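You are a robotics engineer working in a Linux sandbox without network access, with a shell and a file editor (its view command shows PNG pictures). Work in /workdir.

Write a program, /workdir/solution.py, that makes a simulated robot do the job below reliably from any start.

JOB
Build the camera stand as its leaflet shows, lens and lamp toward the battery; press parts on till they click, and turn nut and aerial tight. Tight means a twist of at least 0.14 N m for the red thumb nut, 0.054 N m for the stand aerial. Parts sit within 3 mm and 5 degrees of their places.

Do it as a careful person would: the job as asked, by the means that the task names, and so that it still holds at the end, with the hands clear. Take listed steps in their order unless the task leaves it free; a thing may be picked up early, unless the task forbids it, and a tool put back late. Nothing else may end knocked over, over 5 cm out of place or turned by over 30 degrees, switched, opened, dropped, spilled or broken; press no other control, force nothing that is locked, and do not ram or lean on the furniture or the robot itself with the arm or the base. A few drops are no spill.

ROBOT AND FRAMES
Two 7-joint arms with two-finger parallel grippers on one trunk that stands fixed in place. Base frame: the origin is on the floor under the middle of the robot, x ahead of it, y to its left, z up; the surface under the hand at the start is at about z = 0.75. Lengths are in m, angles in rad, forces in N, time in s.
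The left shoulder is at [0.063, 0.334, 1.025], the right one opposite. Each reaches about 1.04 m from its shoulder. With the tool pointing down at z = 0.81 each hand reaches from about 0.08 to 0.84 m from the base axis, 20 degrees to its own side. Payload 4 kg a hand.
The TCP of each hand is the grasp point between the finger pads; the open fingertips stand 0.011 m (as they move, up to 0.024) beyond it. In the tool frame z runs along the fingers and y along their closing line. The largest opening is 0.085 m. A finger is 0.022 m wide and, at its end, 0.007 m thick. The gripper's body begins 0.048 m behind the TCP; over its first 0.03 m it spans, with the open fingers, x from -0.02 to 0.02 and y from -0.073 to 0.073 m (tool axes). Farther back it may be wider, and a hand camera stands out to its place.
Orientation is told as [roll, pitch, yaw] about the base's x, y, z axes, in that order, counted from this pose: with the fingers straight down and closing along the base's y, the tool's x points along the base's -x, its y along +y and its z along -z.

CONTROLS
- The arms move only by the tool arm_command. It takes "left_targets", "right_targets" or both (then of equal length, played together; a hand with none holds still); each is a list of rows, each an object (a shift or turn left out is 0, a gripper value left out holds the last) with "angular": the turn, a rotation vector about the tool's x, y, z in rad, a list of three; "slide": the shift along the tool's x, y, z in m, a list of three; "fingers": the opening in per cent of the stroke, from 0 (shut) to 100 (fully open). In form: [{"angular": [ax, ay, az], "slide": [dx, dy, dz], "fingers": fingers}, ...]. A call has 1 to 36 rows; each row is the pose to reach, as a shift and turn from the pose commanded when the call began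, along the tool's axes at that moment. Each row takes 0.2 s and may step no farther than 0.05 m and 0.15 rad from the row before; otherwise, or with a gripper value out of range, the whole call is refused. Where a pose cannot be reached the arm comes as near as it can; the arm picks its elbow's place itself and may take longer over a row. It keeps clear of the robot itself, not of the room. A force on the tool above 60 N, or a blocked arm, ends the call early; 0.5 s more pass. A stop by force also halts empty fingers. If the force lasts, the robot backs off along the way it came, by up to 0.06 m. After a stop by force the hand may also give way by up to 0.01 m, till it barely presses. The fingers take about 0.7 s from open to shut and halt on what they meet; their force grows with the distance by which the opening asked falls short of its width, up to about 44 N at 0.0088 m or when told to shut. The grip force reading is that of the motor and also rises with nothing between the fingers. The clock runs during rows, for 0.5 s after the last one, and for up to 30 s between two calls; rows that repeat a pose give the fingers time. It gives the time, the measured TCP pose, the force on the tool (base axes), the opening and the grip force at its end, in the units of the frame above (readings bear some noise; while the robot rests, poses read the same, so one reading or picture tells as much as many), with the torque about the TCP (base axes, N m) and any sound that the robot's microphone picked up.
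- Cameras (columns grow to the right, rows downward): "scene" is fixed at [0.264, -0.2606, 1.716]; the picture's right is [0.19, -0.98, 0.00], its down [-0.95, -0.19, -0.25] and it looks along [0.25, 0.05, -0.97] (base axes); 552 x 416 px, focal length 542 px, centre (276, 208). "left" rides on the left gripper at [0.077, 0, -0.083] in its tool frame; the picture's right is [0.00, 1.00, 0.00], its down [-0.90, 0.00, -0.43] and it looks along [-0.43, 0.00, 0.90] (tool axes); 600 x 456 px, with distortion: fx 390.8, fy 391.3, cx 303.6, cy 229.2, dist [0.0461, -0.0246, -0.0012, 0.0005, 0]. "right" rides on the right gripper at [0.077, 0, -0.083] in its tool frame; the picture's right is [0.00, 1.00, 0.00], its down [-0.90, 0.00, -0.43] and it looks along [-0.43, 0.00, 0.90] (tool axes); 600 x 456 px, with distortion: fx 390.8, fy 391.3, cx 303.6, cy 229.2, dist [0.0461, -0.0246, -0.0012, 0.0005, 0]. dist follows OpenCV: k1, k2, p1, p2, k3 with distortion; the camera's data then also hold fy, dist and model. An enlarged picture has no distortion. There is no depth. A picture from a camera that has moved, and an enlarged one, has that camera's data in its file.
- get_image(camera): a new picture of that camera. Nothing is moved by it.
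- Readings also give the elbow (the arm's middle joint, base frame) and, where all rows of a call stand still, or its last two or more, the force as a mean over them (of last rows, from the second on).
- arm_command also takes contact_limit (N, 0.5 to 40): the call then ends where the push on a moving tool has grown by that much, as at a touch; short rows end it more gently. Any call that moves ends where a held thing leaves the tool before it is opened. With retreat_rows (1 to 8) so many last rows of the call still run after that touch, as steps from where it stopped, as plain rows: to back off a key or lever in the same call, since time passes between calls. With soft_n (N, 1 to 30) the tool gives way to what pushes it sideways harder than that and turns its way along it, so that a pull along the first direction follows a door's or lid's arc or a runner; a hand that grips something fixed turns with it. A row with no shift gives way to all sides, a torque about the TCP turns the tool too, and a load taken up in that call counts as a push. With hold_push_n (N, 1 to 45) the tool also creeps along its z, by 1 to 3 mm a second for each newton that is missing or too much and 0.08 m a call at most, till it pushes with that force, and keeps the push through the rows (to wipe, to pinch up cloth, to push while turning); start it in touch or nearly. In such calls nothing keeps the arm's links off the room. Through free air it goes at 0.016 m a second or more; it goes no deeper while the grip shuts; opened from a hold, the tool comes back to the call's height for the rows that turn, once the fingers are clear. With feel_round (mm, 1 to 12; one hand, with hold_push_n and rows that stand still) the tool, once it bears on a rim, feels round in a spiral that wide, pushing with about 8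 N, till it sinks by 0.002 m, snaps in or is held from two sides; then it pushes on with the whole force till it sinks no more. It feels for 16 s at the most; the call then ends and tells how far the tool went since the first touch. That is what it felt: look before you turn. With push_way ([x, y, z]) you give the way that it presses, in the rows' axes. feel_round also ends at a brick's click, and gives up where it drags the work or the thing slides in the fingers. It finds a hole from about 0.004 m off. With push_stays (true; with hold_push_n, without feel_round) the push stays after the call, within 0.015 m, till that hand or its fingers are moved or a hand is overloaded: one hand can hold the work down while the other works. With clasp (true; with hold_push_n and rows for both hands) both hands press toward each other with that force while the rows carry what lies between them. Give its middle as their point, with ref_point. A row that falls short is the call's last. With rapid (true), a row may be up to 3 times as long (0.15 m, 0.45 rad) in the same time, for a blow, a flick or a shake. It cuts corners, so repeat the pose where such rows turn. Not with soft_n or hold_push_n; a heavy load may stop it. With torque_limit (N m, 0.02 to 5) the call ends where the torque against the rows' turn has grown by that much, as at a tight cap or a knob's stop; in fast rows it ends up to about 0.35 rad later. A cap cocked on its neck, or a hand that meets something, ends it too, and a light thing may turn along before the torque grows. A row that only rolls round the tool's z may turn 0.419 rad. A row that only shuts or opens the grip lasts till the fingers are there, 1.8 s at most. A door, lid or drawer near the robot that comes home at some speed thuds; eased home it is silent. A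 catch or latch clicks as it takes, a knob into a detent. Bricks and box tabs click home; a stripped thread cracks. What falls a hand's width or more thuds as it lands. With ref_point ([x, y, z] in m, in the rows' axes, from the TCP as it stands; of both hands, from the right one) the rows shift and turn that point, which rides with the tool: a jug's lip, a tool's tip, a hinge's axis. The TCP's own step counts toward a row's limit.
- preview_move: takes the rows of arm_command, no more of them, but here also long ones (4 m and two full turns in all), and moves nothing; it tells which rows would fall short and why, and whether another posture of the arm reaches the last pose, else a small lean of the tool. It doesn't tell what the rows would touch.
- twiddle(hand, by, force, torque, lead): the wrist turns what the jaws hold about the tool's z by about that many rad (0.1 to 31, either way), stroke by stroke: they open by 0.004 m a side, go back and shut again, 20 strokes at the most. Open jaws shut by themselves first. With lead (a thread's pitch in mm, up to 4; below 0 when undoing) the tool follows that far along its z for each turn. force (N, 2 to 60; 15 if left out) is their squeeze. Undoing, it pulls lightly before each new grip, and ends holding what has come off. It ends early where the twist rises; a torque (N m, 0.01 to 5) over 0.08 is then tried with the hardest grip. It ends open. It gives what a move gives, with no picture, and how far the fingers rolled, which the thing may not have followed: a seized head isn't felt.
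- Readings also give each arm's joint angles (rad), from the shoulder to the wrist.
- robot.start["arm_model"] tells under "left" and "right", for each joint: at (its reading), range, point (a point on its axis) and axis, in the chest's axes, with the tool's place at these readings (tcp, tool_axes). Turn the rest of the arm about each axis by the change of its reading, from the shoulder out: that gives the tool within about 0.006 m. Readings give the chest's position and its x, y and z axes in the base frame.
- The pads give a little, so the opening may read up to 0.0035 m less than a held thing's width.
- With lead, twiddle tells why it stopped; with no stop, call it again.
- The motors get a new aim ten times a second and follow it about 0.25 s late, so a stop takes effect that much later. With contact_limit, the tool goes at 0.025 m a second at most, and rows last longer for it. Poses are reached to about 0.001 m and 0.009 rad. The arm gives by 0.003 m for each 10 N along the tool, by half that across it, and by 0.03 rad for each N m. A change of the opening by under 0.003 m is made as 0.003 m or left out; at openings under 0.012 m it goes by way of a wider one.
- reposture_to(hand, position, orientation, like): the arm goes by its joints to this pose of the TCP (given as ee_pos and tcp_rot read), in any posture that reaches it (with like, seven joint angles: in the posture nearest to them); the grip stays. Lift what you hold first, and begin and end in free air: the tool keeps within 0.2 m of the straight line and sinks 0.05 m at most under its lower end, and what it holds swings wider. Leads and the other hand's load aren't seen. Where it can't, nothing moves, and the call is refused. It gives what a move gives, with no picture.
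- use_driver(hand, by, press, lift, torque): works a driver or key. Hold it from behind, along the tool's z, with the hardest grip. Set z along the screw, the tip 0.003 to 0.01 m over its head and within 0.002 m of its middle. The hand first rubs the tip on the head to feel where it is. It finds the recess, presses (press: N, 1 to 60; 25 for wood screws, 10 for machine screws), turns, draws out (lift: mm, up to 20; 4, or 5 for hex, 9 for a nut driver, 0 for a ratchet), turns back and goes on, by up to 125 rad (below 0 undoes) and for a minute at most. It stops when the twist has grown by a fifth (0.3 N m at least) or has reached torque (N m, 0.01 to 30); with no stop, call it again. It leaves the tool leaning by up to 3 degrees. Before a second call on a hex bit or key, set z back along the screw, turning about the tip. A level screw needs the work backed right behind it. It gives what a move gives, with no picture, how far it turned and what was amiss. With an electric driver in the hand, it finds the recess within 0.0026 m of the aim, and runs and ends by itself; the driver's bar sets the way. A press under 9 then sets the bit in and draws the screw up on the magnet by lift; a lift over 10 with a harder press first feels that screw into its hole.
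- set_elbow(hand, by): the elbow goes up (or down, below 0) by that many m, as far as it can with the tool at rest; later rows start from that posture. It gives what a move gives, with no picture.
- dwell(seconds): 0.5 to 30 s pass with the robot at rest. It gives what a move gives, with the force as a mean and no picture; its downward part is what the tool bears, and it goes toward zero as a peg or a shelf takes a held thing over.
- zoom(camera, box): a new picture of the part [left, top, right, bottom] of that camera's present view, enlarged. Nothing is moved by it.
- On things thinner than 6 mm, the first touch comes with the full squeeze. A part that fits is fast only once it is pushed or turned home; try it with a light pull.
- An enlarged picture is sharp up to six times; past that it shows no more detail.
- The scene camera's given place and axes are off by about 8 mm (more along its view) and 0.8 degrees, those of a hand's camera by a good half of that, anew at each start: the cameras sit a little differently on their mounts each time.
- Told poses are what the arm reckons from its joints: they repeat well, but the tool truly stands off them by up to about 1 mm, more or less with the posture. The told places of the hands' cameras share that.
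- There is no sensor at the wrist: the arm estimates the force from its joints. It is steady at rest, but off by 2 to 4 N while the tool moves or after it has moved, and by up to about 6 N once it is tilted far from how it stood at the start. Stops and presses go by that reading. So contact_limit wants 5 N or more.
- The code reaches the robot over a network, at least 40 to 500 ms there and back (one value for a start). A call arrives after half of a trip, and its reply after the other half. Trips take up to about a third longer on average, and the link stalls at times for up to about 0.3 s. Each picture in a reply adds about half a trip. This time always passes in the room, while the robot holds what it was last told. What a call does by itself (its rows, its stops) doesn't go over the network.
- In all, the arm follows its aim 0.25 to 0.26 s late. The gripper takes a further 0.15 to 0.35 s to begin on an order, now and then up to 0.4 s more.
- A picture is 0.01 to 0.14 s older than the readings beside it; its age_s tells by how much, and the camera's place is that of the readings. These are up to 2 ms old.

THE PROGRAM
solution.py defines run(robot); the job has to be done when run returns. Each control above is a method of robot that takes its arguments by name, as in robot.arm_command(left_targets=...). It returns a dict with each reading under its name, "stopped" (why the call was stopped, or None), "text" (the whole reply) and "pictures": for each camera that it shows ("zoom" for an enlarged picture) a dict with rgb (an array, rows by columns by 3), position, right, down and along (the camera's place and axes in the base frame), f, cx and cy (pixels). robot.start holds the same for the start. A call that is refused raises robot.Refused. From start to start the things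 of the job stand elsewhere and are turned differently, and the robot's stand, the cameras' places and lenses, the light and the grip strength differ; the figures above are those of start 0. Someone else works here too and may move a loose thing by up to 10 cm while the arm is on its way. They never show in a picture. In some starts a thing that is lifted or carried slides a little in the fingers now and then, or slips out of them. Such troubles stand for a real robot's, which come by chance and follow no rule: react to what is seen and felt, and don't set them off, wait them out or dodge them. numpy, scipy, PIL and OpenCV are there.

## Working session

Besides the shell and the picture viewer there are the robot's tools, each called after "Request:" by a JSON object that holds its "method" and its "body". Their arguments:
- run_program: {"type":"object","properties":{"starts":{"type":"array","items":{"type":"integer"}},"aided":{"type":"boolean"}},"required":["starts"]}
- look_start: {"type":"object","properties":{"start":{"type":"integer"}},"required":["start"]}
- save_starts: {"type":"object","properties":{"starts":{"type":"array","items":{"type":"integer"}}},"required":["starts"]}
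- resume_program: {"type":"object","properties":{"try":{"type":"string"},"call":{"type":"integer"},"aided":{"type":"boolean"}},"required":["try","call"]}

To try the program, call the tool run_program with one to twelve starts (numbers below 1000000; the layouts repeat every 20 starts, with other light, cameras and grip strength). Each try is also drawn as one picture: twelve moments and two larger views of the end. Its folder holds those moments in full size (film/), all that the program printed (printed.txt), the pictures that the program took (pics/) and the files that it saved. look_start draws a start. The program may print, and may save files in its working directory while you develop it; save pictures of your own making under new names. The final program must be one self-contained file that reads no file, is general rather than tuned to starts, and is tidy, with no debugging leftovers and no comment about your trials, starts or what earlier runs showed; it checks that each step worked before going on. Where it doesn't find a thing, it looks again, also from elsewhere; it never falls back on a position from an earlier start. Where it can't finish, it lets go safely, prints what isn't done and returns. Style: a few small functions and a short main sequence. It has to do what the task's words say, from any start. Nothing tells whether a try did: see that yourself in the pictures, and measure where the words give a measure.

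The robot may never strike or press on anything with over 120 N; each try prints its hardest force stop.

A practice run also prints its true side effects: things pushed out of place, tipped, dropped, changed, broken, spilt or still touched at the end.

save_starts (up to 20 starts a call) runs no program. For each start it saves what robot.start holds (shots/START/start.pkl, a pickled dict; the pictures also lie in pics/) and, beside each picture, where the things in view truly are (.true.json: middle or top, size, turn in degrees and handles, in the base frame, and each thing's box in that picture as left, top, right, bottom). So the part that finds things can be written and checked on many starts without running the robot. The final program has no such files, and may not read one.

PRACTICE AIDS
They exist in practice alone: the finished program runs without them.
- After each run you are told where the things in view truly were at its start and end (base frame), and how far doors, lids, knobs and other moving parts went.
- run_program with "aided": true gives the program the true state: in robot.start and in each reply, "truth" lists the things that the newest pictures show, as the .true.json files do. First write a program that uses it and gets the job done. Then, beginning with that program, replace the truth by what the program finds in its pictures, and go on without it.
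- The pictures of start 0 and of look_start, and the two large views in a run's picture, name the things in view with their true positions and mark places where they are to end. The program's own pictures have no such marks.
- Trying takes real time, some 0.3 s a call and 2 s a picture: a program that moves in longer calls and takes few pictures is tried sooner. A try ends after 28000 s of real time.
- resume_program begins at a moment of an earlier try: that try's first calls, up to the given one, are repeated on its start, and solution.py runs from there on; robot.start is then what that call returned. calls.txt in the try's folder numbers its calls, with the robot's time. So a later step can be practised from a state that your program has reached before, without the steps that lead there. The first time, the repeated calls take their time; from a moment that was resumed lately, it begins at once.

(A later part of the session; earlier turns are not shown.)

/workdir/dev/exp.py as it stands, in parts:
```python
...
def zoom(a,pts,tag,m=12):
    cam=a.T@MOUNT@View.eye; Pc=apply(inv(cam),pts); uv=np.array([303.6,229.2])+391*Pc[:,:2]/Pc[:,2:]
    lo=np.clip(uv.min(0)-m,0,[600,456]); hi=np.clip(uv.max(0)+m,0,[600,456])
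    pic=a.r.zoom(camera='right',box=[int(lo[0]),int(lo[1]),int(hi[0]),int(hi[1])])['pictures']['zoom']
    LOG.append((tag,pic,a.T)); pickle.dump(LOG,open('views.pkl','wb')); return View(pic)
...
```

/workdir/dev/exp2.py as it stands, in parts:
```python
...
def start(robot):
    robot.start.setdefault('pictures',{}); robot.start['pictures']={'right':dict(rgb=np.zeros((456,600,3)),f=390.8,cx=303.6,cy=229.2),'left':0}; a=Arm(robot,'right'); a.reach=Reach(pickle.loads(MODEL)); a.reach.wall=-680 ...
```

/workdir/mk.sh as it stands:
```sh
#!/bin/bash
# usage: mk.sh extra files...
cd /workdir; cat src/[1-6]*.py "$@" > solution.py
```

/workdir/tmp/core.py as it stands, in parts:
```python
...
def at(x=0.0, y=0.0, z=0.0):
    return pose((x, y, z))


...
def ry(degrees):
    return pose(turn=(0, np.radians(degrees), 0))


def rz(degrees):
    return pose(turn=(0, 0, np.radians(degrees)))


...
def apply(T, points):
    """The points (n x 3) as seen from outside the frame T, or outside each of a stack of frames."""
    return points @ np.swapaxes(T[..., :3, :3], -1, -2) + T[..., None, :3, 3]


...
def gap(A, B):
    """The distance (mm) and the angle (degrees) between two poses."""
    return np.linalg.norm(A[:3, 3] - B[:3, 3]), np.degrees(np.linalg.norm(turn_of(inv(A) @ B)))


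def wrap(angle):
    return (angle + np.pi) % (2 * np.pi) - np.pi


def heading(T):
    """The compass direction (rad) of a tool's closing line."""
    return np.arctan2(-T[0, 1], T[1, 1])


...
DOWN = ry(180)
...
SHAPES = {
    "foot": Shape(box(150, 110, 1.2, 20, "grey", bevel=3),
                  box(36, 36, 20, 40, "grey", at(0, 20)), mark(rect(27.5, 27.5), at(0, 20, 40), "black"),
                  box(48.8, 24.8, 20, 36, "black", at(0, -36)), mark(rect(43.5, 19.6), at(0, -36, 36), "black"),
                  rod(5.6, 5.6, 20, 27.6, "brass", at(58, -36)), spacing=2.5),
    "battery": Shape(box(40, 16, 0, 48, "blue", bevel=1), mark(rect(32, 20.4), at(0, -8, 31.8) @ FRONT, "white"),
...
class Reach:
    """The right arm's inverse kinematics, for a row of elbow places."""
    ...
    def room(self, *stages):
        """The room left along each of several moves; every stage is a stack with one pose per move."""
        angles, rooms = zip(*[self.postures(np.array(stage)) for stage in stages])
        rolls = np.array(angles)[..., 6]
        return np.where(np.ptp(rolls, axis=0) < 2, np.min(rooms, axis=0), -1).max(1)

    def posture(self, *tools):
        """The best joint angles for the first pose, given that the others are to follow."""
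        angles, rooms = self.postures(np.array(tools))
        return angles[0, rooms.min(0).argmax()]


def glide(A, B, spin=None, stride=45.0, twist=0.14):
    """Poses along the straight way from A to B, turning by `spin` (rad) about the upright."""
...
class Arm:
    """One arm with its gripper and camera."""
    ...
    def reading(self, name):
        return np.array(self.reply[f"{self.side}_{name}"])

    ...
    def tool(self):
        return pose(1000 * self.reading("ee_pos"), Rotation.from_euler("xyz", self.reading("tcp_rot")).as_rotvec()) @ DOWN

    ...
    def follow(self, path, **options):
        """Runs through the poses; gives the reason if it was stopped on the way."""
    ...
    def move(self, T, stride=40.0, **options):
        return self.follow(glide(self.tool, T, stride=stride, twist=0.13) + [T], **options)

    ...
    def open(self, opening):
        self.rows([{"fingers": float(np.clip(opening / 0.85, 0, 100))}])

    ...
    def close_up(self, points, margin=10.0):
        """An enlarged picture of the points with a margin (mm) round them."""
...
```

```bash
cd /workdir && cat src/5_arm.py src/6_plan.py
```

```text
# ---------------------------------------------------------------- the arm

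def turns_zyz(R):
    return np.arctan2(R[..., 1, 2], R[..., 0, 2]), np.arccos(np.clip(R[..., 2, 2], -1, 1)), \
        np.arctan2(R[..., 2, 1], -R[..., 2, 0])


class Reach:
    """The right arm's inverse kinematics, for a row of elbow places."""

    SWIVELS = np.radians(np.arange(-60, 61, 15))

    def __init__(self, start):
        model = start["arm_model"]["right"]
        joints = 1000 * (np.array(model["point"]) + start["chest position"])
        self.shoulder, self.limits = joints[1], np.array(model["range"])
        self.upper, self.fore = np.linalg.norm(joints[3] - joints[1]), np.linalg.norm(joints[5] - joints[3])
        self.hand = 1000 * np.linalg.norm(np.array(model["tcp"]) - model["point"][5])
        self.straight, self.wall = np.array(model["tool_axes"]).T, -600.0
        for axis, angle in list(zip(model["axis"], model["at"]))[::-1]:
            self.straight = pose(turn=-angle * np.array(axis))[:3, :3] @ self.straight

    def postures(self, tools):
        """Joint angles (poses x swivels x 7) and how much room each posture leaves (rad, below 0 if out of reach)."""
        line = tools[:, :3, 3] - self.hand * tools[:, :3, 2] - self.shoulder
        span, line = np.linalg.norm(line, axis=1)[:, None], unit(line)[:, None]
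        bend = np.arccos(np.clip((span ** 2 - self.upper ** 2 - self.fore ** 2) / (2 * self.upper * self.fore), -1, 1))
        rise = np.arctan2(self.fore * np.sin(bend), self.upper + self.fore * np.cos(bend))[..., None]
        up = unit([0, 0, 1] - line * line[..., 2:])
        out = np.cos(self.SWIVELS)[:, None] * up + np.sin(self.SWIVELS)[:, None] * np.cross(line, up)
        upper = np.cos(rise) * line + np.sin(rise) * out
        hinge = np.cross(out, line)
        fore = unit(span[..., None] * line - self.upper * upper)
        q1, q2, q3 = turns_zyz(np.stack([np.cross(hinge, upper), hinge, upper], -1))
        q5, q6, q7 = turns_zyz(np.stack([np.cross(hinge, fore), hinge, fore], -2)
                               @ (tools[:, None, :3, :3] @ self.straight.T))
        back = np.abs(q3) > 2
        q1, q2, q3 = np.where(back, wrap(q1 + np.pi), q1), np.where(back, -q2, q2), np.where(back, wrap(q3 + np.pi), q3)
        angles = np.stack([q1, q2, -q3, bend + 0 * q1, -q5, q6, -q7], -1)
        room = np.minimum(angles - self.limits[:, 0], self.limits[:, 1] - angles).min(-1)
        aside = self.shoulder[1] + np.minimum(span * line[..., 1], self.upper * upper[..., 1] - 30) - self.wall
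        room = np.minimum.reduce([room, q6 - 0.1, bend - 0.2 + 0 * q1, 2.2 - np.abs(q5), (aside - 55) / 150])
        return angles, np.minimum(room, 0.5) - 0.25 * self.SWIVELS ** 2

    def room(self, *stages):
        """The room left along each of several moves; every stage is a stack with one pose per move."""
        angles, rooms = zip(*[self.postures(np.array(stage)) for stage in stages])
        rolls = np.array(angles)[..., 6]
        return np.where(np.ptp(rolls, axis=0) < 2, np.min(rooms, axis=0), -1).max(1)

    def posture(self, *tools):
        """The best joint angles for the first pose, given that the others are to follow."""
        angles, rooms = self.postures(np.array(tools))
        return angles[0, rooms.min(0).argmax()]


def glide(A, B, spin=None, stride=45.0, twist=0.14):
    """Poses along the straight way from A to B, turning by `spin` (rad) about the upright."""
    spin = wrap(heading(B) - heading(A)) if spin is None else spin
    rest = turn_of(inv(A) @ pose(turn=(0, 0, -spin)) @ B)
    shift = B[:3, 3] - A[:3, 3]
    count = int(max(np.linalg.norm(shift) / stride, (abs(spin) + np.linalg.norm(rest)) / twist)) + 1
    path = []
    for share in np.arange(1, count + 1) / count:
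        T = pose(turn=(0, 0, share * spin)) @ A @ pose(turn=share * rest)
        T[:3, 3] = A[:3, 3] + share * shift
        path.append(T)
    return path


class Arm:
    """One arm with its gripper and camera."""

    def __init__(self, robot, side):
        self.robot, self.side, self.reply, self.heard = robot, side, robot.start, []
        self.lens = robot.start["pictures"][side]

    def reading(self, name):
        return np.array(self.reply[f"{self.side}_{name}"])

    @property
    def tool(self):
        return pose(1000 * self.reading("ee_pos"), Rotation.from_euler("xyz", self.reading("tcp_rot")).as_rotvec()) @ DOWN

    @property
    def opening(self):
        return 1000 * float(self.reading("gripper_width"))

    def call(self, control, **arguments):
        self.reply = getattr(self.robot, control)(**arguments)
        return self.reply["stopped"]

    def rows(self, rows, **options):
        return self.call("arm_command", **{f"{self.side}_targets": rows}, **options)

    def follow(self, path, **options):
        """Runs through the poses; gives the reason if it was stopped on the way."""
        for first in range(0, len(path), 18):
            steps = [inv(self.tool) @ T for T in path[first:first + 18]]
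            stopped = self.rows([{"slide": (step[:3, 3] / 1000).tolist(), "angular": turn_of(step).tolist()}
                                 for step in steps], **options)
            if stopped:
                return stopped
        return None

    def move(self, T, stride=40.0, **options):
        return self.follow(glide(self.tool, T, stride=stride, twist=0.13) + [T], **options)

    def trim(self, T):
        """Takes out what is left of the offset from T, down to the arm's own step."""
        for _ in range(3):
            if np.abs(self.tool[:3, 3] - T[:3, 3]).max() > 0.6 or gap(self.tool, T)[1] > 0.55:
                self.move(T)

    def rise(self, height):
        return self.move(at(z=height) @ self.tool)

    def reposture(self, T, angles):
        orientation = Rotation.from_matrix((T @ DOWN)[:3, :3]).as_euler("xyz")
        try:
            self.call("reposture_to", hand=self.side, position=(T[:3, 3] / 1000).tolist(),
                      orientation=orientation.tolist(), like=angles.tolist())
        except self.robot.Refused:
            pass

    def open(self, opening):
        self.rows([{"fingers": float(np.clip(opening / 0.85, 0, 100))}])

    def picture(self):
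        return View(self.robot.get_image(camera=self.side)["pictures"][self.side], self.opening)

    def close_up(self, points, margin=10.0):
        """An enlarged picture of the points with a margin (mm) round them."""
        seen = apply(inv(self.tool @ MOUNT @ View.correction), points)
        depth = np.maximum(seen[:, 2:], 30)
        pixels = [self.lens["cx"], self.lens["cy"]] + self.lens["f"] * seen[:, :2] / depth
        size = np.array(self.lens["rgb"].shape[1::-1])
        border = margin * self.lens["f"] / depth.mean()
        low = np.clip(pixels.min(0) - border, 0, size - 80)
        high = np.clip(pixels.max(0) + border, low + 80, size)
        reply = self.robot.zoom(camera=self.side, box=[int(value) for value in (*low, *high)])
        return View(reply["pictures"]["zoom"], self.opening)


# ---------------------------------------------------------------- planning

def hand_points(opening):
    """Points all over the hand (tool frame), and which of them belong to the pads."""
    groups = []
    for width, depth, z0, z1, x, y in hand_boxes(opening):
        step = 7 if depth < 10 else 14
        axes = [np.linspace(low, high, int((high - low) / step) + 2) for low, high in
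                ((x - width / 2, x + width / 2), (y - depth / 2, y + depth / 2), (z0, z1))]
        grid = np.stack(np.meshgrid(*axes, indexing="ij"), -1)
        skin = np.ones(grid.shape[:3], bool)
        skin[1:-1, 1:-1, 1:-1] = False
        groups.append(np.c_[grid[skin], np.full(skin.sum(), depth < 10)])
    points = np.vstack(groups)
    return points[:, :3], points[:, 3] > 0


class Ground:
    """A map of how high things stand on the table, grown by several margins."""

    MARGINS, PRICES = (0, 2.5, 5, 10, 20), np.array([100, 3, 1.5, 1, 0.5])

    def __init__(self, clutter, things):
        heights = clutter.copy()
        for name, T in things.items():
            for solid in SHAPES[name].solids:
                corners = apply(T, solid.corners)
                heights = np.maximum(heights, footprint(corners) * np.float32(corners[:, 2].max() - TABLE))
        self.levels = np.array([cv2.dilate(heights + margin * (heights > 0), disc(margin)) for margin in self.MARGINS])

    def under(self, points):
        """How far each point lies under the map, for each margin."""
        row, column = cells(points)
        return self.levels[:, row, column] + TABLE - points[..., 2]

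    def price(self, poses, points):
        """What it costs to have the points at each of the poses: 0 with room to spare, 100 or more on a clash."""
        return self.PRICES @ (self.under(apply(np.array(poses), points)).max(-1) > 0.5)

    def hand_price(self, tools, opening):
        points, pads = hand_points(opening)
        low = apply(np.array(tools), points[~pads])[..., 2].min(-1) < TABLE + 6
        return self.price(tools, points[~pads]) + 0.5 * self.price(tools, points[pads]) + 100 * low


# Across what each part may be gripped (turn of the hand in degrees: width), how high above its underside the
# fingertips are in a grip from above, and at what height a slanting or sideways grip aims.
ROUND = range(0, 360, 30)
GRIPS = {
    "battery": ({0: 16, 180: 16, 90: 40, 270: 40}, 24, 24),
    "aerial": (dict.fromkeys(ROUND, 13), 26, 30),
    "column": (dict.fromkeys((0, 90, 180, 270), 24), 56, 58),
    "bridge": ({0: 30, 180: 30}, 2.5, 5),
    "nut": (dict.fromkeys(ROUND, 25.7), 3.5, 8),
    "camera": ({90: 42, 270: 42}, 22, 26),
    "lamp": ({90: 50, 270: 50}, 24, 28),
    "filter": ({0: 4, 180: 4}, 44.5, 46),
    "microphone": (dict.fromkeys((0, 90, 180, 270), 20.7), 42, 44),
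}
# Where each part belongs: on which other part, at what pose in that one's frame, and in which turns it fits.
SEATS = {
    "battery": ("foot", at(0, -36, 20), (0,)),
    "aerial": ("foot", at(58, -36, 20), ROUND),
    "column": ("foot", at(0, 20, 20), (0, 90, 180, 270)),
    "bridge": ("foot", at(0, 20, 105), (0, 180)),
    "nut": ("foot", at(0, 20, 115), ROUND),
    "camera": ("foot", at(-58, 20, 115), (0,)),
    "lamp": ("foot", at(58, 20, 115), (0,)),
    "filter": ("lamp", at(0, -14.6, 11.6), (0, 180)),
    "microphone": ("camera", at(0, 0, 34), ROUND),
}
SPARE = 18.0
BACK_OFF = at(z=-65)
Move = collections.namedtuple("Move", "price grip width target")


def slant(tool):
    """How far the tool leans (degrees): above 0 with its camera on top, below 0 with its camera underneath."""
    return np.degrees(np.arctan2(tool[2, 0], -tool[2, 2]))


def grips(name, leans, *places):
    """The ways to hold a part (tool pose in its frame, width) that suit each of its places."""
    widths, upright, sideways = GRIPS[name]
    for (turn, width), lean in itertools.product(widths.items(), leans):
        height, beyond = (upright, 0) if lean == 0 else (sideways, 10)
        grip = at(z=height) @ rz(turn) @ ry(lean) @ DOWN @ at(z=beyond - fingertip(width))
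        tools = [T @ grip for T in places]
        if all(abs(tool[2, 1]) < 0.1 and -43 < slant(tool) < 58 for tool in tools):
            tips = [[-11, 0, fingertip(width)], [11, 0, fingertip(width)]]
            lack = max((TABLE + 2.5 - apply(tool, np.array(tips))[:, 2].min()) / -tool[2, 2] for tool in tools)
            yield grip @ at(z=-max(lack, 0)), width


def reach_price(reach, *stages):
    room = reach.room(*stages)
    return np.where(room < 0.03, 100, 0) + 16 * (0.5 - room) ** 2


def pick_price(ground, reach, tools, width):
    """What it costs to bring the open hand to each of the tool poses and to lift it from there."""
    tools = np.array(tools)
    spare = np.maximum(ground.hand_price(tools, width + SPARE), ground.hand_price(tools @ at(z=-30), width + SPARE))
    return spare + reach_price(reach, tools, tools @ BACK_OFF, at(z=90) @ tools)


def moves(ground, reach, name, source, targets, leans):
    """The ways to bring a part from `source` to one of the `targets` (all with the same side up), cheapest first."""
    found = []
    for grip, width in grips(name, leans, source, targets[0]):
        taking = pick_price(ground, reach, [source @ grip], width)[0]
        if taking < 50:
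            prices = taking + pick_price(ground, reach, np.array(targets) @ grip, width)
            found += [Move(price, grip, width, target) for price, target in zip(prices, targets) if price < 50]
    return sorted(found, key=lambda move: move.price)
```

```bash
cd /workdir && cat dev/exp2.py dev/show.py tmp/survey_t.py tmp/h.py
```

```text
import pickle
np.set_printoptions(precision=1,suppress=True,linewidth=200)
View.correction=pose([2.9862,0.3529,2.5936],np.array([-3.7804,-0.9696,-2.6369])/1000)
P={'foot':at(494.2,-307.5,750)@rz(-96.1),'battery':at(358.3,-414.9,758)@rz(-142.2)@rx(90)@at(0,0,-24),
 'lamp':at(540.3,-476,766.4)@rz(-96.9)@rx(90)@at(0,4.4,-26),'camera':at(396.7,-103.4,772)@rz(-34.2)@rx(90)@at(0,0,-24),
 'column':at(677.6,-410.8,750)@rz(-84.6),'bridge':at(640.7,-267.6,750)@rz(-68.3),'nut':at(592.8,-142.3,750)@rz(-14.9),
 'microphone':at(496.4,-173.7,758)@rz(-40.6)@ry(82)@at(0,0,-30),'aerial':at(554.7,-75.1,754),'filter':at(614.7,-75.1,754),'rack':at(555,-75,750)}
CL=np.zeros(MAP,np.float32); CL[:]=np.clip((CORNER[0]+CELL*np.arange(MAP[0])-735)*1.55,0,280)[:,None]
LOG=[]
def say(a,tag,goal=None):
    r=a.reply; ex={k:v for k,v in r.items() if not k.startswith(('hardest','stops','left','right','chest','text','pictures','t','stopped'))}
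    e='' if goal is None else (inv(goal)@a.tool@inv(a.G))[:3,3]
    print(' ',tag,e,'F',r['right_ft_force'],'M',r['right_torque'],'w',a.opening.__round__(1),r['right_finger_force'],(r['stopped'] or '')[:70],ex or '')
def ground(skip): return Ground(CL,{n:T for n,T in P.items() if n!=skip})
class Stop(Exception): pass
def upright(T):
    U=pose(T[:3,3],(0,0,heading(T)))@DOWN; return U
def travel(a,T,name=None,G=None):
    A=a.tool; q=a.reach.posture(T); UA,UT=upright(A),upright(T)
    spin=wrap(heading(T)-heading(A)); spin+=2*np.pi*round((q[6]-a.reading('joint angles')[6]-spin)/2/np.pi)
    pts=hand_points(a.opening)[0]
    if name: pts=np.r_[pts,apply(inv(G),SHAPES[name].samples[::5,:3])]
    path=np.array([A]+glide(A,UA)+glide(UA,UT,spin,20)+glide(UT,T)); need=ground(name).under(apply(path,pts))[-1].max(-1)+15
    top=max((path[:,2,3]+need).max(),A[2,3],T[2,3]); up=lambda X:at(z=top-X[2,3])@X
    s=a.follow(glide(A,up(A))+glide(up(A),up(UA))+glide(up(UA),up(UT),spin)+glide(up(UT),up(T))+glide(up(T),T)+[T])
    if s: say(a,'STOP'); raise Stop(s)
    a.trim(T); qn=a.reading('joint angles')
    print('  travel top',top.round(),np.array(gap(a.tool,T)),'dq',np.abs(qn-q).max().round(2),'elbow',a.reading('elbow')*1000, (qn*10,q*10) if np.abs(qn-q).max()>0.8 else '')
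    if gap(a.tool,T)[0]>3 or np.abs(qn-q).max()>0.8: a.reposture(T,q)
def see(a,n,T,extra=None,**k):
    pts=apply(T,SHAPES[n].corners); v=a.close_up(pts if extra is None else np.r_[pts,extra]); T2,s=fit([v],SHAPES[n],T,reaches=COARSE[2:],**k); D=inv(T)@T2
    LOG.append((n,v.rgb,v.f,v.centre,v.told,T2)); pickle.dump(LOG,open('views.pkl','wb'))
    print('  see',n,D[:3,3],np.degrees(turn_of(D)),round(s,2)); return T2
def inhand(a,n):
    T=see(a,n,a.tool@inv(a.G),freedom=(3,1,1,5,100,5),frame=a.tool); a.G=inv(T)@a.tool
def pick(a,n,m):
    a.open(m.width+SPARE); travel(a,P[n]@m.grip@BACK_OFF); P[n]=see(a,n,P[n])
    a.move(P[n]@m.grip,stride=15,contact_limit=8); a.trim(P[n]@m.grip); a.open(0); a.G=inv(P[n])@a.tool; a.rows([{},{}]); say(a,'gripped',P[n])
    if abs(a.opening-m.width)>4: raise Stop('missed')
def spots(n,rest):
    g=ground(n); S=[at(x,y,TABLE) for x in range(380,600,30) for y in range(-540,-100,30)]
    pr=g.price(S,np.c_[np.r_[ring(120),ring(60),ring(10)],np.full(72,3)]); S=[S[i] for i in np.argsort(pr+[np.linalg.norm(s[:2,3]-P[n][:2,3])/300 for s in S])[:8]]
    R=rest.copy(); R[:3,3]=0; c=apply(R,SHAPES[n].corners); R=at(-c[:,0].mean(),-c[:,1].mean(),-c[:,2].min())@R
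    return [s@rz(y)@R for s in S for y in ROUND]
def setdown(a,n,m):
    pick(a,n,m); travel(a,at(z=25)@m.target@a.G,n,a.G); inhand(a,n)
    a.move(at(z=5)@m.target@a.G); a.move(at(z=-4)@m.target@a.G,stride=1.5,contact_limit=6); say(a,'down',m.target)
    P[n]=a.tool@inv(a.G); a.open(m.width+SPARE); a.move(a.tool@BACK_OFF); P[n]=m.target
def fetch(a,n,leans=(0,)):
    print('==',n,a.reply['t'])
    for i in range(4):
        base,seat,turns=SEATS[n]; g=ground(n)
        ms=moves(g,a.reach,n,P[n],[P[base]@seat@rz(t) for t in turns],leans)
        if ms: break
        ms=moves(g,a.reach,n,P[n],spots(n,HERE),(-55,-35,35,55)) if n!='microphone' else []
        if not ms or ms[0].price>8:
            S=spots(n,P[n]); ms=moves(g,a.reach,n,P[n],S,(-90,90))
            nxt=lambda U:min([pick_price(g,a.reach,[U@G],w)[0] for G,w in grips(n,leans if n=='microphone' else (-55,-35,35,55),U,at(z=TABLE))]+[99])
            ms=sorted(ms[:60],key=lambda m:m.price+nxt(m.target))
        print(' move',round(ms[0].price,1),round(slant(P[n]@ms[0].grip)),round(slant(ms[0].target@ms[0].grip)),ms[0].target[:3,3]); setdown(a,n,ms[0])
    m=ms[0]; print(' mount',round(m.price,1),m.width); pick(a,n,m); return inv(P[base])@m.target,m
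def present(a,n,rel,h):
    base=SEATS[n][0]
    travel(a,at(z=h+15)@P[base]@rel@a.G,n,a.G); inhand(a,n)
    P[base]=see(a,base,P[base],blockers=[(SHAPES[n],a.tool@inv(a.G))]); goal=P[base]@rel
    a.move(at(z=h+3)@goal@a.G); a.trim(at(z=h+3)@goal@a.G); say(a,'above',goal); return goal
def way(a): return (a.tool[:3,:3].T@[0,0,-1]).tolist()
def press(a,n,h,leans=(0,)):
    rel,m=fetch(a,n,leans); goal=present(a,n,rel,h)
    a.move(at(z=-3)@goal@a.G,stride=2,contact_limit=8); say(a,'touch',goal)
    for f in (10,18,26,34):
        a.rows([{}]*8,hold_push_n=f,push_way=way(a)); say(a,'push%d'%f,goal)
        if a.reply.get('heard'): break
    leave(a,n,m,goal)
def leave(a,n,m,goal):
    a.open(m.width+SPARE); say(a,'open',goal); a.move(a.tool@BACK_OFF); P[n]=goal; see(a,n,goal,freedom=(2,2,2,20,20,30)); say(a,'left')
def screw(a,n,h,lead,torque):
    rel,m=fetch(a,n); goal=present(a,n,rel,h)
    a.move(at(z=-3)@goal@a.G,stride=1.5,contact_limit=6); say(a,'touch',goal)
    for i in range(4):
        a.call('twiddle',hand='right',by=20,lead=lead,torque=torque); say(a,'twiddle',goal); print(a.reply['t'],a.reply['text'].split('\n')[0],a.reply['text'].split('\n')[-1])
        if a.reply['stopped']: break
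    leave(a,n,m,goal)
def start(robot):
    robot.start.setdefault('pictures',{}); robot.start['pictures']={'right':dict(rgb=np.zeros((456,600,3)),f=390.8,cx=303.6,cy=229.2),'left':0}; a=Arm(robot,'right'); a.reach=Reach(pickle.loads(MODEL)); a.reach.wall=-680; return a
import sys,pickle; sys.path.insert(0,'/workdir/tmp')
import os; os.system('cd /workdir; cat src/[1-6]*.py > tmp/core.py')
from core import *
from PIL import Image
def overlay(rgb,f,c,cam,items,col=(0,255,0)):
    im=np.clip((rgb/255.)**0.7*255*1.1,0,255).astype('u1').copy()
    for n,T in items:
        p,_=SHAPES[n].contour((inv(T)@cam)[:3,3]); s=apply(inv(cam)@T,p); px=c+f*s[:,:2]/s[:,2:]
        for u,v in px:
            if 0<=u<im.shape[1]-1 and 0<=v<im.shape[0]-1: im[int(round(v)),int(round(u))]=col
    return im
def sheet(ims,cols,w,h,out='/workdir/tmp/a.png',labels=None):
    rows=(len(ims)+cols-1)//cols; W=Image.new('RGB',(cols*w,rows*h))
    for k,i in enumerate(ims):
        s=min(w/i.shape[1],h/i.shape[0]); i=cv2.resize(i,None,fx=s,fy=s,interpolation=cv2.INTER_AREA) if s!=1 else i.copy()
        cv2.putText(i,str(labels[k] if labels else k),(3,14),0,.5,(255,255,0)); W.paste(Image.fromarray(i),((k%cols)*w,(k//cols)*h))
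    W.save(out)
if __name__=='__main__':
    L=pickle.load(open(sys.argv[1]+'/views.pkl','rb')); C=pose([2.9862,0.3529,2.5936],np.array([-3.7804,-0.9696,-2.6369])/1000)
    idx=eval(sys.argv[2]) if len(sys.argv)>2 else range(len(L)); idx=list(idx)
    cols=int(sys.argv[3]) if len(sys.argv)>3 else 3; w=int(sys.argv[4]) if len(sys.argv)>4 else 600
    sheet([overlay(L[i][1],L[i][2],L[i][3],L[i][4]@C,[(L[i][0],L[i][5])]) for i in idx],cols,w,int(w*.76),labels=[f'{i} {L[i][0]}' for i in idx])
def run(robot):
    a=Arm(robot,'right'); a.reach=Reach(robot.start); l=Arm(robot,'left'); out=dict(views=[],truth={},calib=[])
    def shot(key,r):
        out[key].append(r['pictures'].get('right') or r['pictures']['zoom'])
        for t in r.get('truth',[]): out['truth'][t['name']]=t
    l.move(at(380,420,1100)@DOWN)
    for x,y in ((330,-480),(560,-480),(560,-260),(560,-40),(330,-40),(330,-260)):
        s=a.move(at(x,y,1080)@DOWN); print(s or '',a.tool[:3,3],a.reading('elbow')*1000); shot('views',robot.get_image(camera='right'))
    f=out['truth']['stand foot']; c=1000*np.array(f['centre'])
    for yaw in (-20,70,160,250):
        T=at(c[0],c[1],925)@rz(yaw)@DOWN@at(-10,0,0); r=a.reach.room([T])[0]; print(yaw,round(r,2))
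        if r>0.05:
            spin=wrap(heading(T)-heading(a.tool)); q=a.reach.posture(T); spin+=2*np.pi*round((q[6]-a.reading('joint angles')[6]-spin)/2/np.pi)
            s=a.follow(glide(a.tool,T,spin)+[T]); print(s or '',gap(a.tool,T)[0].round(),a.reading('elbow')*1000)
            F=at(c[0],c[1],750)@rz(f['yaw']); v=a.close_up(apply(F,SHAPES['foot'].corners)); out['calib'].append(('foot',v.rgb,v.f,v.centre,v.told))
    pickle.dump(out,open('survey.pkl','wb'))
import pickle
np.set_printoptions(precision=1,suppress=True,linewidth=200)
```

```bash
cd /workdir && ls shots/0 shots/0/pics && python3 -c "
import json
print(json.dumps(json.load(open('shots/0/pics/'+[f for f in __import__('os').listdir('shots/0/pics') if f.endswith('scene.true.json')][0])))[:3500])
"; ls runs runs/022_start0
```

```text
shots/0:
pics
start.pkl

shots/0/pics:
000_left.json
000_left.png
000_left.true.json
000_right.json
000_right.png
000_right.true.json
000_scene.json
000_scene.png
000_scene.true.json
{"time_s": 0.0, "things": [{"name": "stand foot", "centre": [0.495, -0.308, 0.77], "size": [0.15, 0.11, 0.04], "yaw": -96.0, "tilt": 0, "foot_top_z": [0.75, 0.79], "box": [271, 186, 366, 267]}, {"name": "stand bridge", "centre": [0.641, -0.268, 0.759], "size": [0.164, 0.03, 0.019], "yaw": -68.0, "tilt": 0, "foot_top_z": [0.75, 0.769], "box": [268, 134, 356, 164]}, {"name": "lamp filter", "centre": [0.615, -0.075, 0.781], "size": [0.042, 0.004, 0.054], "yaw": 0.0, "tilt": 0, "foot_top_z": [0.754, 0.808], "box": [203, 120, 213, 150]}, {"name": "stand battery", "centre": [0.359, -0.415, 0.758], "size": [0.04, 0.016, 0.048], "yaw": -142.0, "tilt": 90, "foot_top_z": [0.75, 0.766], "box": [347, 296, 382, 329]}, {"name": "stand aerial", "centre": [0.555, -0.075, 0.791], "size": [0.013, 0.013, 0.075],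 "yaw": -90.0, "tilt": 0, "foot_top_z": [0.754, 0.829], "box": [195, 156, 205, 172]}, {"name": "stand column", "centre": [0.678, -0.412, 0.805], "size": [0.024, 0.024, 0.11], "yaw": -85.0, "tilt": 0, "foot_top_z": [0.75, 0.86], "box": [382, 123, 406, 153]}, {"name": "red thumb nut", "centre": [0.593, -0.142, 0.757], "size": [0.027, 0.027, 0.014], "yaw": -15.0, "tilt": 0, "foot_top_z": [0.75, 0.764], "box": [235, 151, 249, 166]}, {"name": "stand camera", "centre": [0.397, -0.103, 0.768], "size": [0.042, 0.037, 0.048], "yaw": -34.0, "tilt": 90, "foot_top_z": [0.75, 0.787], "box": [177, 235, 214, 273]}, {"name": "stand lamp", "centre": [0.541, -0.476, 0.766], "size": [0.05, 0.032, 0.052], "yaw": -97.0, "tilt": 90, "foot_top_z": [0.75, 0.782], "box": [396, 201, 434, 238]}, {"name": "plug-in microphone", "centre": [0.497, -0.174, 0.758], "size": [0.021, 0.021, 0.06], "yaw": -171.0, "tilt": 82, "foot_top_z": [0.743, 0.774], "box": [234, 197, 262, 221]}, {"name": "thumb nut", "centre": [0.46, 0.05, 0.757], "size": [0.027, 0.027, 0.014], "yaw": -90.0, "tilt": 0, "foot_top_z": [0.75, 0.764], "box": [115, 197, 131, 212]}, {"name": "pack cover", "centre": [0.48, 0.2, 0.754], "size": [0.192, 0.038, 0.008], "yaw": -90.0, "tilt": 0, "foot_top_z": [0.75, 0.758], "box": [65, 172, 102, 198]}, {"name": "contact board", "centre": [0.605, 0.05, 0.754], "size": [0.188, 0.034, 0.008], "yaw": 0.0, "tilt": 0, "foot_top_z": [0.75, 0.758], "box": [122, 87, 166, 182]}, {"name": "pack base", "centre": [0.565, 0.2, 0.8], "size": [0.192, 0.072, 0.101], "yaw": -90.0, "tilt": 0, "foot_top_z": [0.75, 0.851], "box": [0, 108, 117, 165]}, {"name": "battery cell", "centre": [0.69, 0.119, 0.786], "size": [0.018, 0.018, 0.065], "yaw": -90.0, "tilt": 0, "foot_top_z": [0.754, 0.819], "box": [108, 66, 125, 88]},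 {"name": "battery cell", "centre": [0.69, 0.152, 0.786], "size": [0.018, 0.018, 0.065], "yaw": -90.0, "tilt": 0, "foot_top_z": [0.754, 0.819], "box": [91, 63, 109, 84]}]}
runs:
002_start1
004_start0
005_start1
006_start0
008_start0
009_start0
010_start0
011_start0
012_start0
013_start0
014_start0
015_start0
016_start0
017_start0
018_start0
019_start0
020_start0
021_start0
022_start0
023_start0
024_start2

runs/022_start0:
calls.txt
film
film.png
pics
printed.txt
solution.py
```

View /workdir/tmp/scenes0.png

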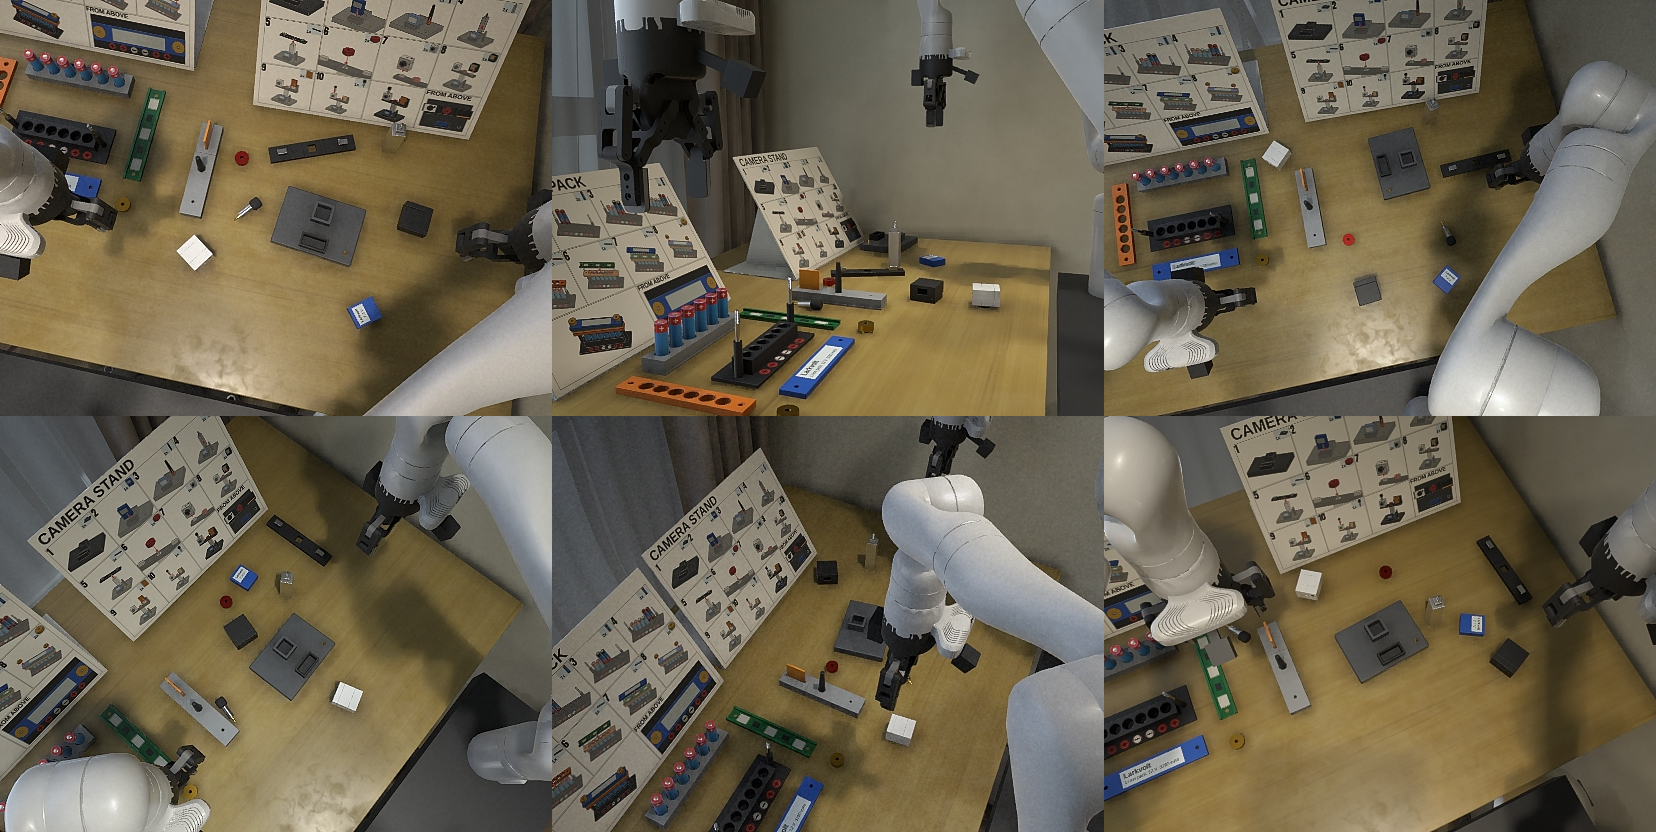

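```bash
cd /workdir && cat > tmp/survey_t.py <<'EOF'
def spin_to(a,T):
    spin=wrap(heading(T)-heading(a.tool)); q=a.reach.posture(T); spin+=2*np.pi*round((q[6]-a.reading('joint angles')[6]-spin)/2/np.pi)
    s=a.follow(glide(a.tool,T,spin)+[T]); qn=a.reading('joint angles')
    print(s or '',T[:3,3],np.array(gap(a.tool,T)),'room',a.reach.room([T])[0].round(2),'elbow',a.reading('elbow')*1000,'q7',qn[6].round(2),q[6].round(2))
    return s
def run(robot):
    a=Arm(robot,'right'); a.reach=Reach(robot.start); l=Arm(robot,'left'); out=dict(views=[],truth={},calib=[],leaf=[],start={k:v for k,v in robot.start.items() if k not in('pictures',)})
    def shot(key,r):
        out[key].append(r['pictures'].get('right') or r['pictures']['zoom'])
        for t in r.get('truth',[]): out['truth'][t['name']]=t
    l.move(at(380,420,1100)@DOWN)
    a.move(at(z=1080-a.tool[2,3])@a.tool)
    for x,y,yaw in ((340,-470,0),(540,-470,10),(540,-470,90),(600,-400,170),(600,-120,200),(500,-100,270),(520,-200,90),(380,-150,50),(480,-270,25)):
        spin_to(a,at(x,y,1080)@rz(yaw)@DOWN); shot('views',robot.get_image(camera='right'))
    spin_to(a,at(520,-330,1040)@rz(15)@ry(-15)@DOWN); shot('leaf',robot.get_image(camera='right')); shot('leaf',robot.zoom(camera='right',box=[100,60,560,400]))
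    f=out['truth']['stand foot']; c=1000*np.array(f['centre'])
    az=np.degrees(np.arctan2(c[1]+334,c[0]-63))
    spin_to(a,at(c[0],c[1],1040)@rz(az+30)@DOWN)
    for yaw in (30,100,170,240):
        T=at(c[0],c[1],925)@rz(az+yaw)@DOWN@at(10,0,0); r=a.reach.room([T])[0]
        if r>0.03:
            if spin_to(a,T): break
            F=at(c[0],c[1],750)@rz(f['yaw']); v=a.close_up(apply(F,SHAPES['foot'].corners)); out['calib'].append(('foot',v.rgb,v.f,v.centre,v.told))
        else: print('skip',yaw,r)
    pickle.dump(out,open('survey.pkl','wb'))
EOF
./mk.sh tmp/h.py tmp/survey_t.py
```

```text
(no output)
```

Request:
{"method": "run_program", "body": {"starts": [0,13], "aided": true}}

```text
start 0: the program ran to its end; ended at 45 s after 33 calls; force stops 0; side effects: none; picture: runs/025_start0/film.png
truly, at the start (base frame, m): stand foot middle [0.495, -0.308, 0.77], turned -96.0 degrees; stand bridge middle [0.641, -0.268, 0.759], turned -68.0 degrees; lamp filter middle [0.615, -0.075, 0.781], turned 0.0 degrees; stand battery middle [0.359, -0.415, 0.758], turned -142.0 degrees; stand aerial middle [0.555, -0.075, 0.791], turned -90.0 degrees; stand column middle [0.678, -0.412, 0.805], turned -85.0 degrees; red thumb nut middle [0.593, -0.142, 0.757], turned -15.0 degrees; stand camera middle [0.397, -0.103, 0.768], turned -34.0 degrees; stand lamp middle [0.541, -0.476, 0.766], turned -97.0 degrees; plug-in microphone middle [0.497, -0.174, 0.758], turned -171.0 degrees; thumb nut middle [0.46, 0.05, 0.757], turned -90.0 degrees; pack cover middle [0.48, 0.2, 0.754], turned -90.0 degrees; contact board middle [0.605, 0.05, 0.754], turned 0.0 degrees; pack base middle [0.565, 0.2, 0.8], turned -90.0 degrees; battery cell middle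 [0.69, 0.119, 0.786], turned -90.0 degrees; battery cell middle [0.69, 0.152, 0.786], turned -90.0 degrees
truly, at the end (base frame, m): stand foot middle [0.495, -0.308, 0.77], turned -96.0 degrees; stand bridge middle [0.641, -0.268, 0.759], turned -68.0 degrees; lamp filter middle [0.615, -0.075, 0.781], turned 0.0 degrees; stand battery middle [0.359, -0.415, 0.758], turned -142.0 degrees; stand aerial middle [0.555, -0.075, 0.791], turned -90.0 degrees; stand column middle [0.678, -0.412, 0.805], turned -85.0 degrees; red thumb nut middle [0.593, -0.142, 0.757], turned -15.0 degrees; stand camera middle [0.397, -0.103, 0.768], turned -34.0 degrees; stand lamp middle [0.541, -0.476, 0.766], turned -97.0 degrees; plug-in microphone middle [0.497, -0.174, 0.758], turned -171.0 degrees; camera stand leaflet middle [0.811, -0.345, 0.883], turned -88.0 degrees; thumb nut middle [0.46, 0.05, 0.757], turned -90.0 degrees; contact board middle [0.605, 0.05, 0.754], turned 0.0 degrees; cell spacer middle [0.605, 0.35, 0.755], turned 0.0 degrees; pack cover middle [0.48, 0.2, 0.754], turned -90.0 degrees; pack base middle [0.565, 0.2, 0.8], turned -90.0 degrees
 [ 340. -470. 1080.] [0.6 0. ] room 0.48 elbow [  60. -337. 1446.] q7 -2.68 -2.46
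 [ 540. -470. 1080.] [1.  0.1] room 0.48 elbow [ 259.  -331.1 1395.1] q7 -2.49 -2.53
 [ 540. -470. 1080.] [1.1 0.2] room 0.5 elbow [ 246.  -361.2 1401.1] q7 -1.19 -1.3
 [ 600. -400. 1080.] [0.6 0.3] room 0.43 elbow [ 288.  -368.  1376.1] q7 -0.06 -0.06
 [ 600. -120. 1080.] [1.1 0.1] room 0.34 elbow [ 317.1 -253.1 1349. ] q7 -0.07 -0.03
 [ 500. -100. 1080.] [0.8 0.2] room 0.5 elbow [ 251.  -292.1 1398. ] q7 0.94 1.08
 [ 520. -200. 1080.] [0.5 0.3] room 0.5 elbow [ 215.1 -268.  1411. ] q7 -1.76 -1.86
 [ 380. -150. 1080.] [1.2 0.2] room 0.46 elbow [ 106.  -295.9 1442.2] q7 -2.74 -2.58
 [ 480. -270. 1080.] [0.5 0.1] room 0.43 elbow [ 168.9 -282.  1428.9] q7 -2.72 -2.48
 [ 520. -330. 1040.] [0.8 0.2] room 0.48 elbow [ 145.9 -305.  1435.8] q7 -2.66 -2.55
 [ 495. -308. 1040.] [1.2 0.2] room 0.48 elbow [ 189.8 -287.  1422.9] q7 -2.47 -2.41
 [ 486.7 -313.5  925. ] [0.5 0.2] room 0.48 elbow [ 226.1 -278.2 1408. ] q7 -2.4 -2.34
 [ 497.3 -317.7  925. ] [0.6 0.2] room 0.5 elbow [ 235.9 -319.  1407. ] q7 -1.31 -1.38
 [ 504.9 -309.1  925. ] [0.5 0.3] room 0.5 elbow [ 243.  -351.  1403.1] q7 -0.24 -0.17
 [ 499.5 -299.1  925. ] [0.7 0.4] room 0.5 elbow [ 245.1 -386.9 1399. ] q7 0.8 1.02

start 13: the program ran to its end; ended at 63 s after 35 calls; force stops 0; side effects: none; picture: runs/025_start13/film.png
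truly, at the start (base frame, m): stand foot middle [0.346, -0.044, 0.77], turned -110.0 degrees; stand bridge middle [0.587, -0.24, 0.759], turned -70.0 degrees; lamp filter middle [0.615, -0.075, 0.781], turned 0.0 degrees; stand battery middle [0.615, -0.389, 0.758], turned -65.0 degrees; stand aerial middle [0.555, -0.075, 0.791], turned -90.0 degrees; stand column middle [0.499, -0.322, 0.805], turned -81.0 degrees; red thumb nut middle [0.402, -0.309, 0.757], turned 76.0 degrees; stand camera middle [0.69, -0.194, 0.768], turned 38.0 degrees; stand lamp middle [0.422, -0.488, 0.766], turned -57.0 degrees; plug-in microphone middle [0.428, -0.193, 0.759], turned -28.0 degrees; thumb nut middle [0.46, 0.05, 0.757], turned -90.0 degrees; pack cover middle [0.48, 0.2, 0.754], turned -90.0 degrees; contact board middle [0.605, 0.05, 0.754], turned 0.0 degrees; pack base middle [0.565, 0.2, 0.8], turned -90.0 degrees; battery cell middle [0.69, 0.119, 0.786], turned -90.0 degrees; battery cell middle [0.69, 0.152, 0.786], turned -90.0 degrees
truly, at the end (base frame, m): stand foot middle [0.346, -0.044, 0.77], turned -110.0 degrees; stand bridge middle [0.587, -0.24, 0.759], turned -70.0 degrees; lamp filter middle [0.615, -0.075, 0.781], turned 0.0 degrees; stand battery middle [0.615, -0.389, 0.758], turned -65.0 degrees; stand aerial middle [0.555, -0.075, 0.791], turned -90.0 degrees; stand column middle [0.499, -0.322, 0.805], turned -81.0 degrees; red thumb nut middle [0.402, -0.309, 0.757], turned 76.0 degrees; stand camera middle [0.69, -0.194, 0.768], turned 38.0 degrees; stand lamp middle [0.422, -0.488, 0.766], turned -57.0 degrees; plug-in microphone middle [0.428, -0.193, 0.759], turned -28.0 degrees; thumb nut middle [0.46, 0.05, 0.757], turned -90.0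 degrees; pack cover middle [0.48, 0.2, 0.754], turned -90.0 degrees; contact board middle [0.605, 0.05, 0.754], turned 0.0 degrees; pack base middle [0.565, 0.2, 0.8], turned -90.0 degrees; battery cell middle [0.69, 0.119, 0.786], turned -90.0 degrees; battery cell middle [0.69, 0.152, 0.786], turned -90.0 degrees
 [ 340. -470. 1080.] [1.1 0.2] room 0.48 elbow [  78.  -304.  1444.9] q7 -2.56 -2.44
 [ 540. -470. 1080.] [0.9 0.6] room 0.48 elbow [ 229.  -489.  1376.9] q7 -3.0 -2.51
 [ 540. -470. 1080.] [1.4 0.6] room 0.5 elbow [ 233.9 -541.1 1344.9] q7 -1.78 -1.28
 [ 600. -400. 1080.] [0.8 0.2] room 0.44 elbow [ 326.7 -520.  1289.1] q7 -0.57 -0.04
 [ 600. -120. 1080.] [13.7  1.7] room 0.36 elbow [ 396.8 -344.  1277.1] q7 -0.46 -0.02
 [ 500. -100. 1080.] [0.5 0.3] room 0.5 elbow [ 371.  -375.  1304.9] q7 0.45 1.09
 [ 520. -200. 1080.] [0.7 0.4] room 0.5 elbow [ 255.9 -371.  1395.1] q7 -2.12 -1.84
 [ 380. -150. 1080.] [1.6 0.2] room 0.47 elbow [ 133.  -337.8 1438.9] q7 -2.9 -2.57
 [ 480. -270. 1080.] [0.7 0.3] room 0.43 elbow [ 183.2 -367.1 1426. ] q7 -3.0 -2.46
 [ 520. -330. 1040.] [0.9 0.3] room 0.48 elbow [ 145.1 -376.  1435. ] q7 -2.92 -2.52
 [ 346.  -44. 1040.] [0.7 0.2] room 0.48 elbow [ 227.  -328.7 1411.1] q7 -2.98 -2.39
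 [343.5 -53.7 925. ] [38.9  0.5] room 0.48 elbow [ 258.  -332.  1397.2] q7 -3.07 -2.31
 [354.3 -49.6 925. ] [0.7 0.4] room 0.5 elbow [ 350.1 -349.8 1329. ] q7 -2.13 -1.36
 [354.1 -38.2 925. ] [0.6 0.2] room 0.5 elbow [ 402.  -346.  1269.9] q7 -1.09 -0.16
 [343.3 -34.4 925. ] [ 5.  23.5] room 0.5 elbow [ 397.1 -345.1 1277.1] q7 -0.29 1.03
```

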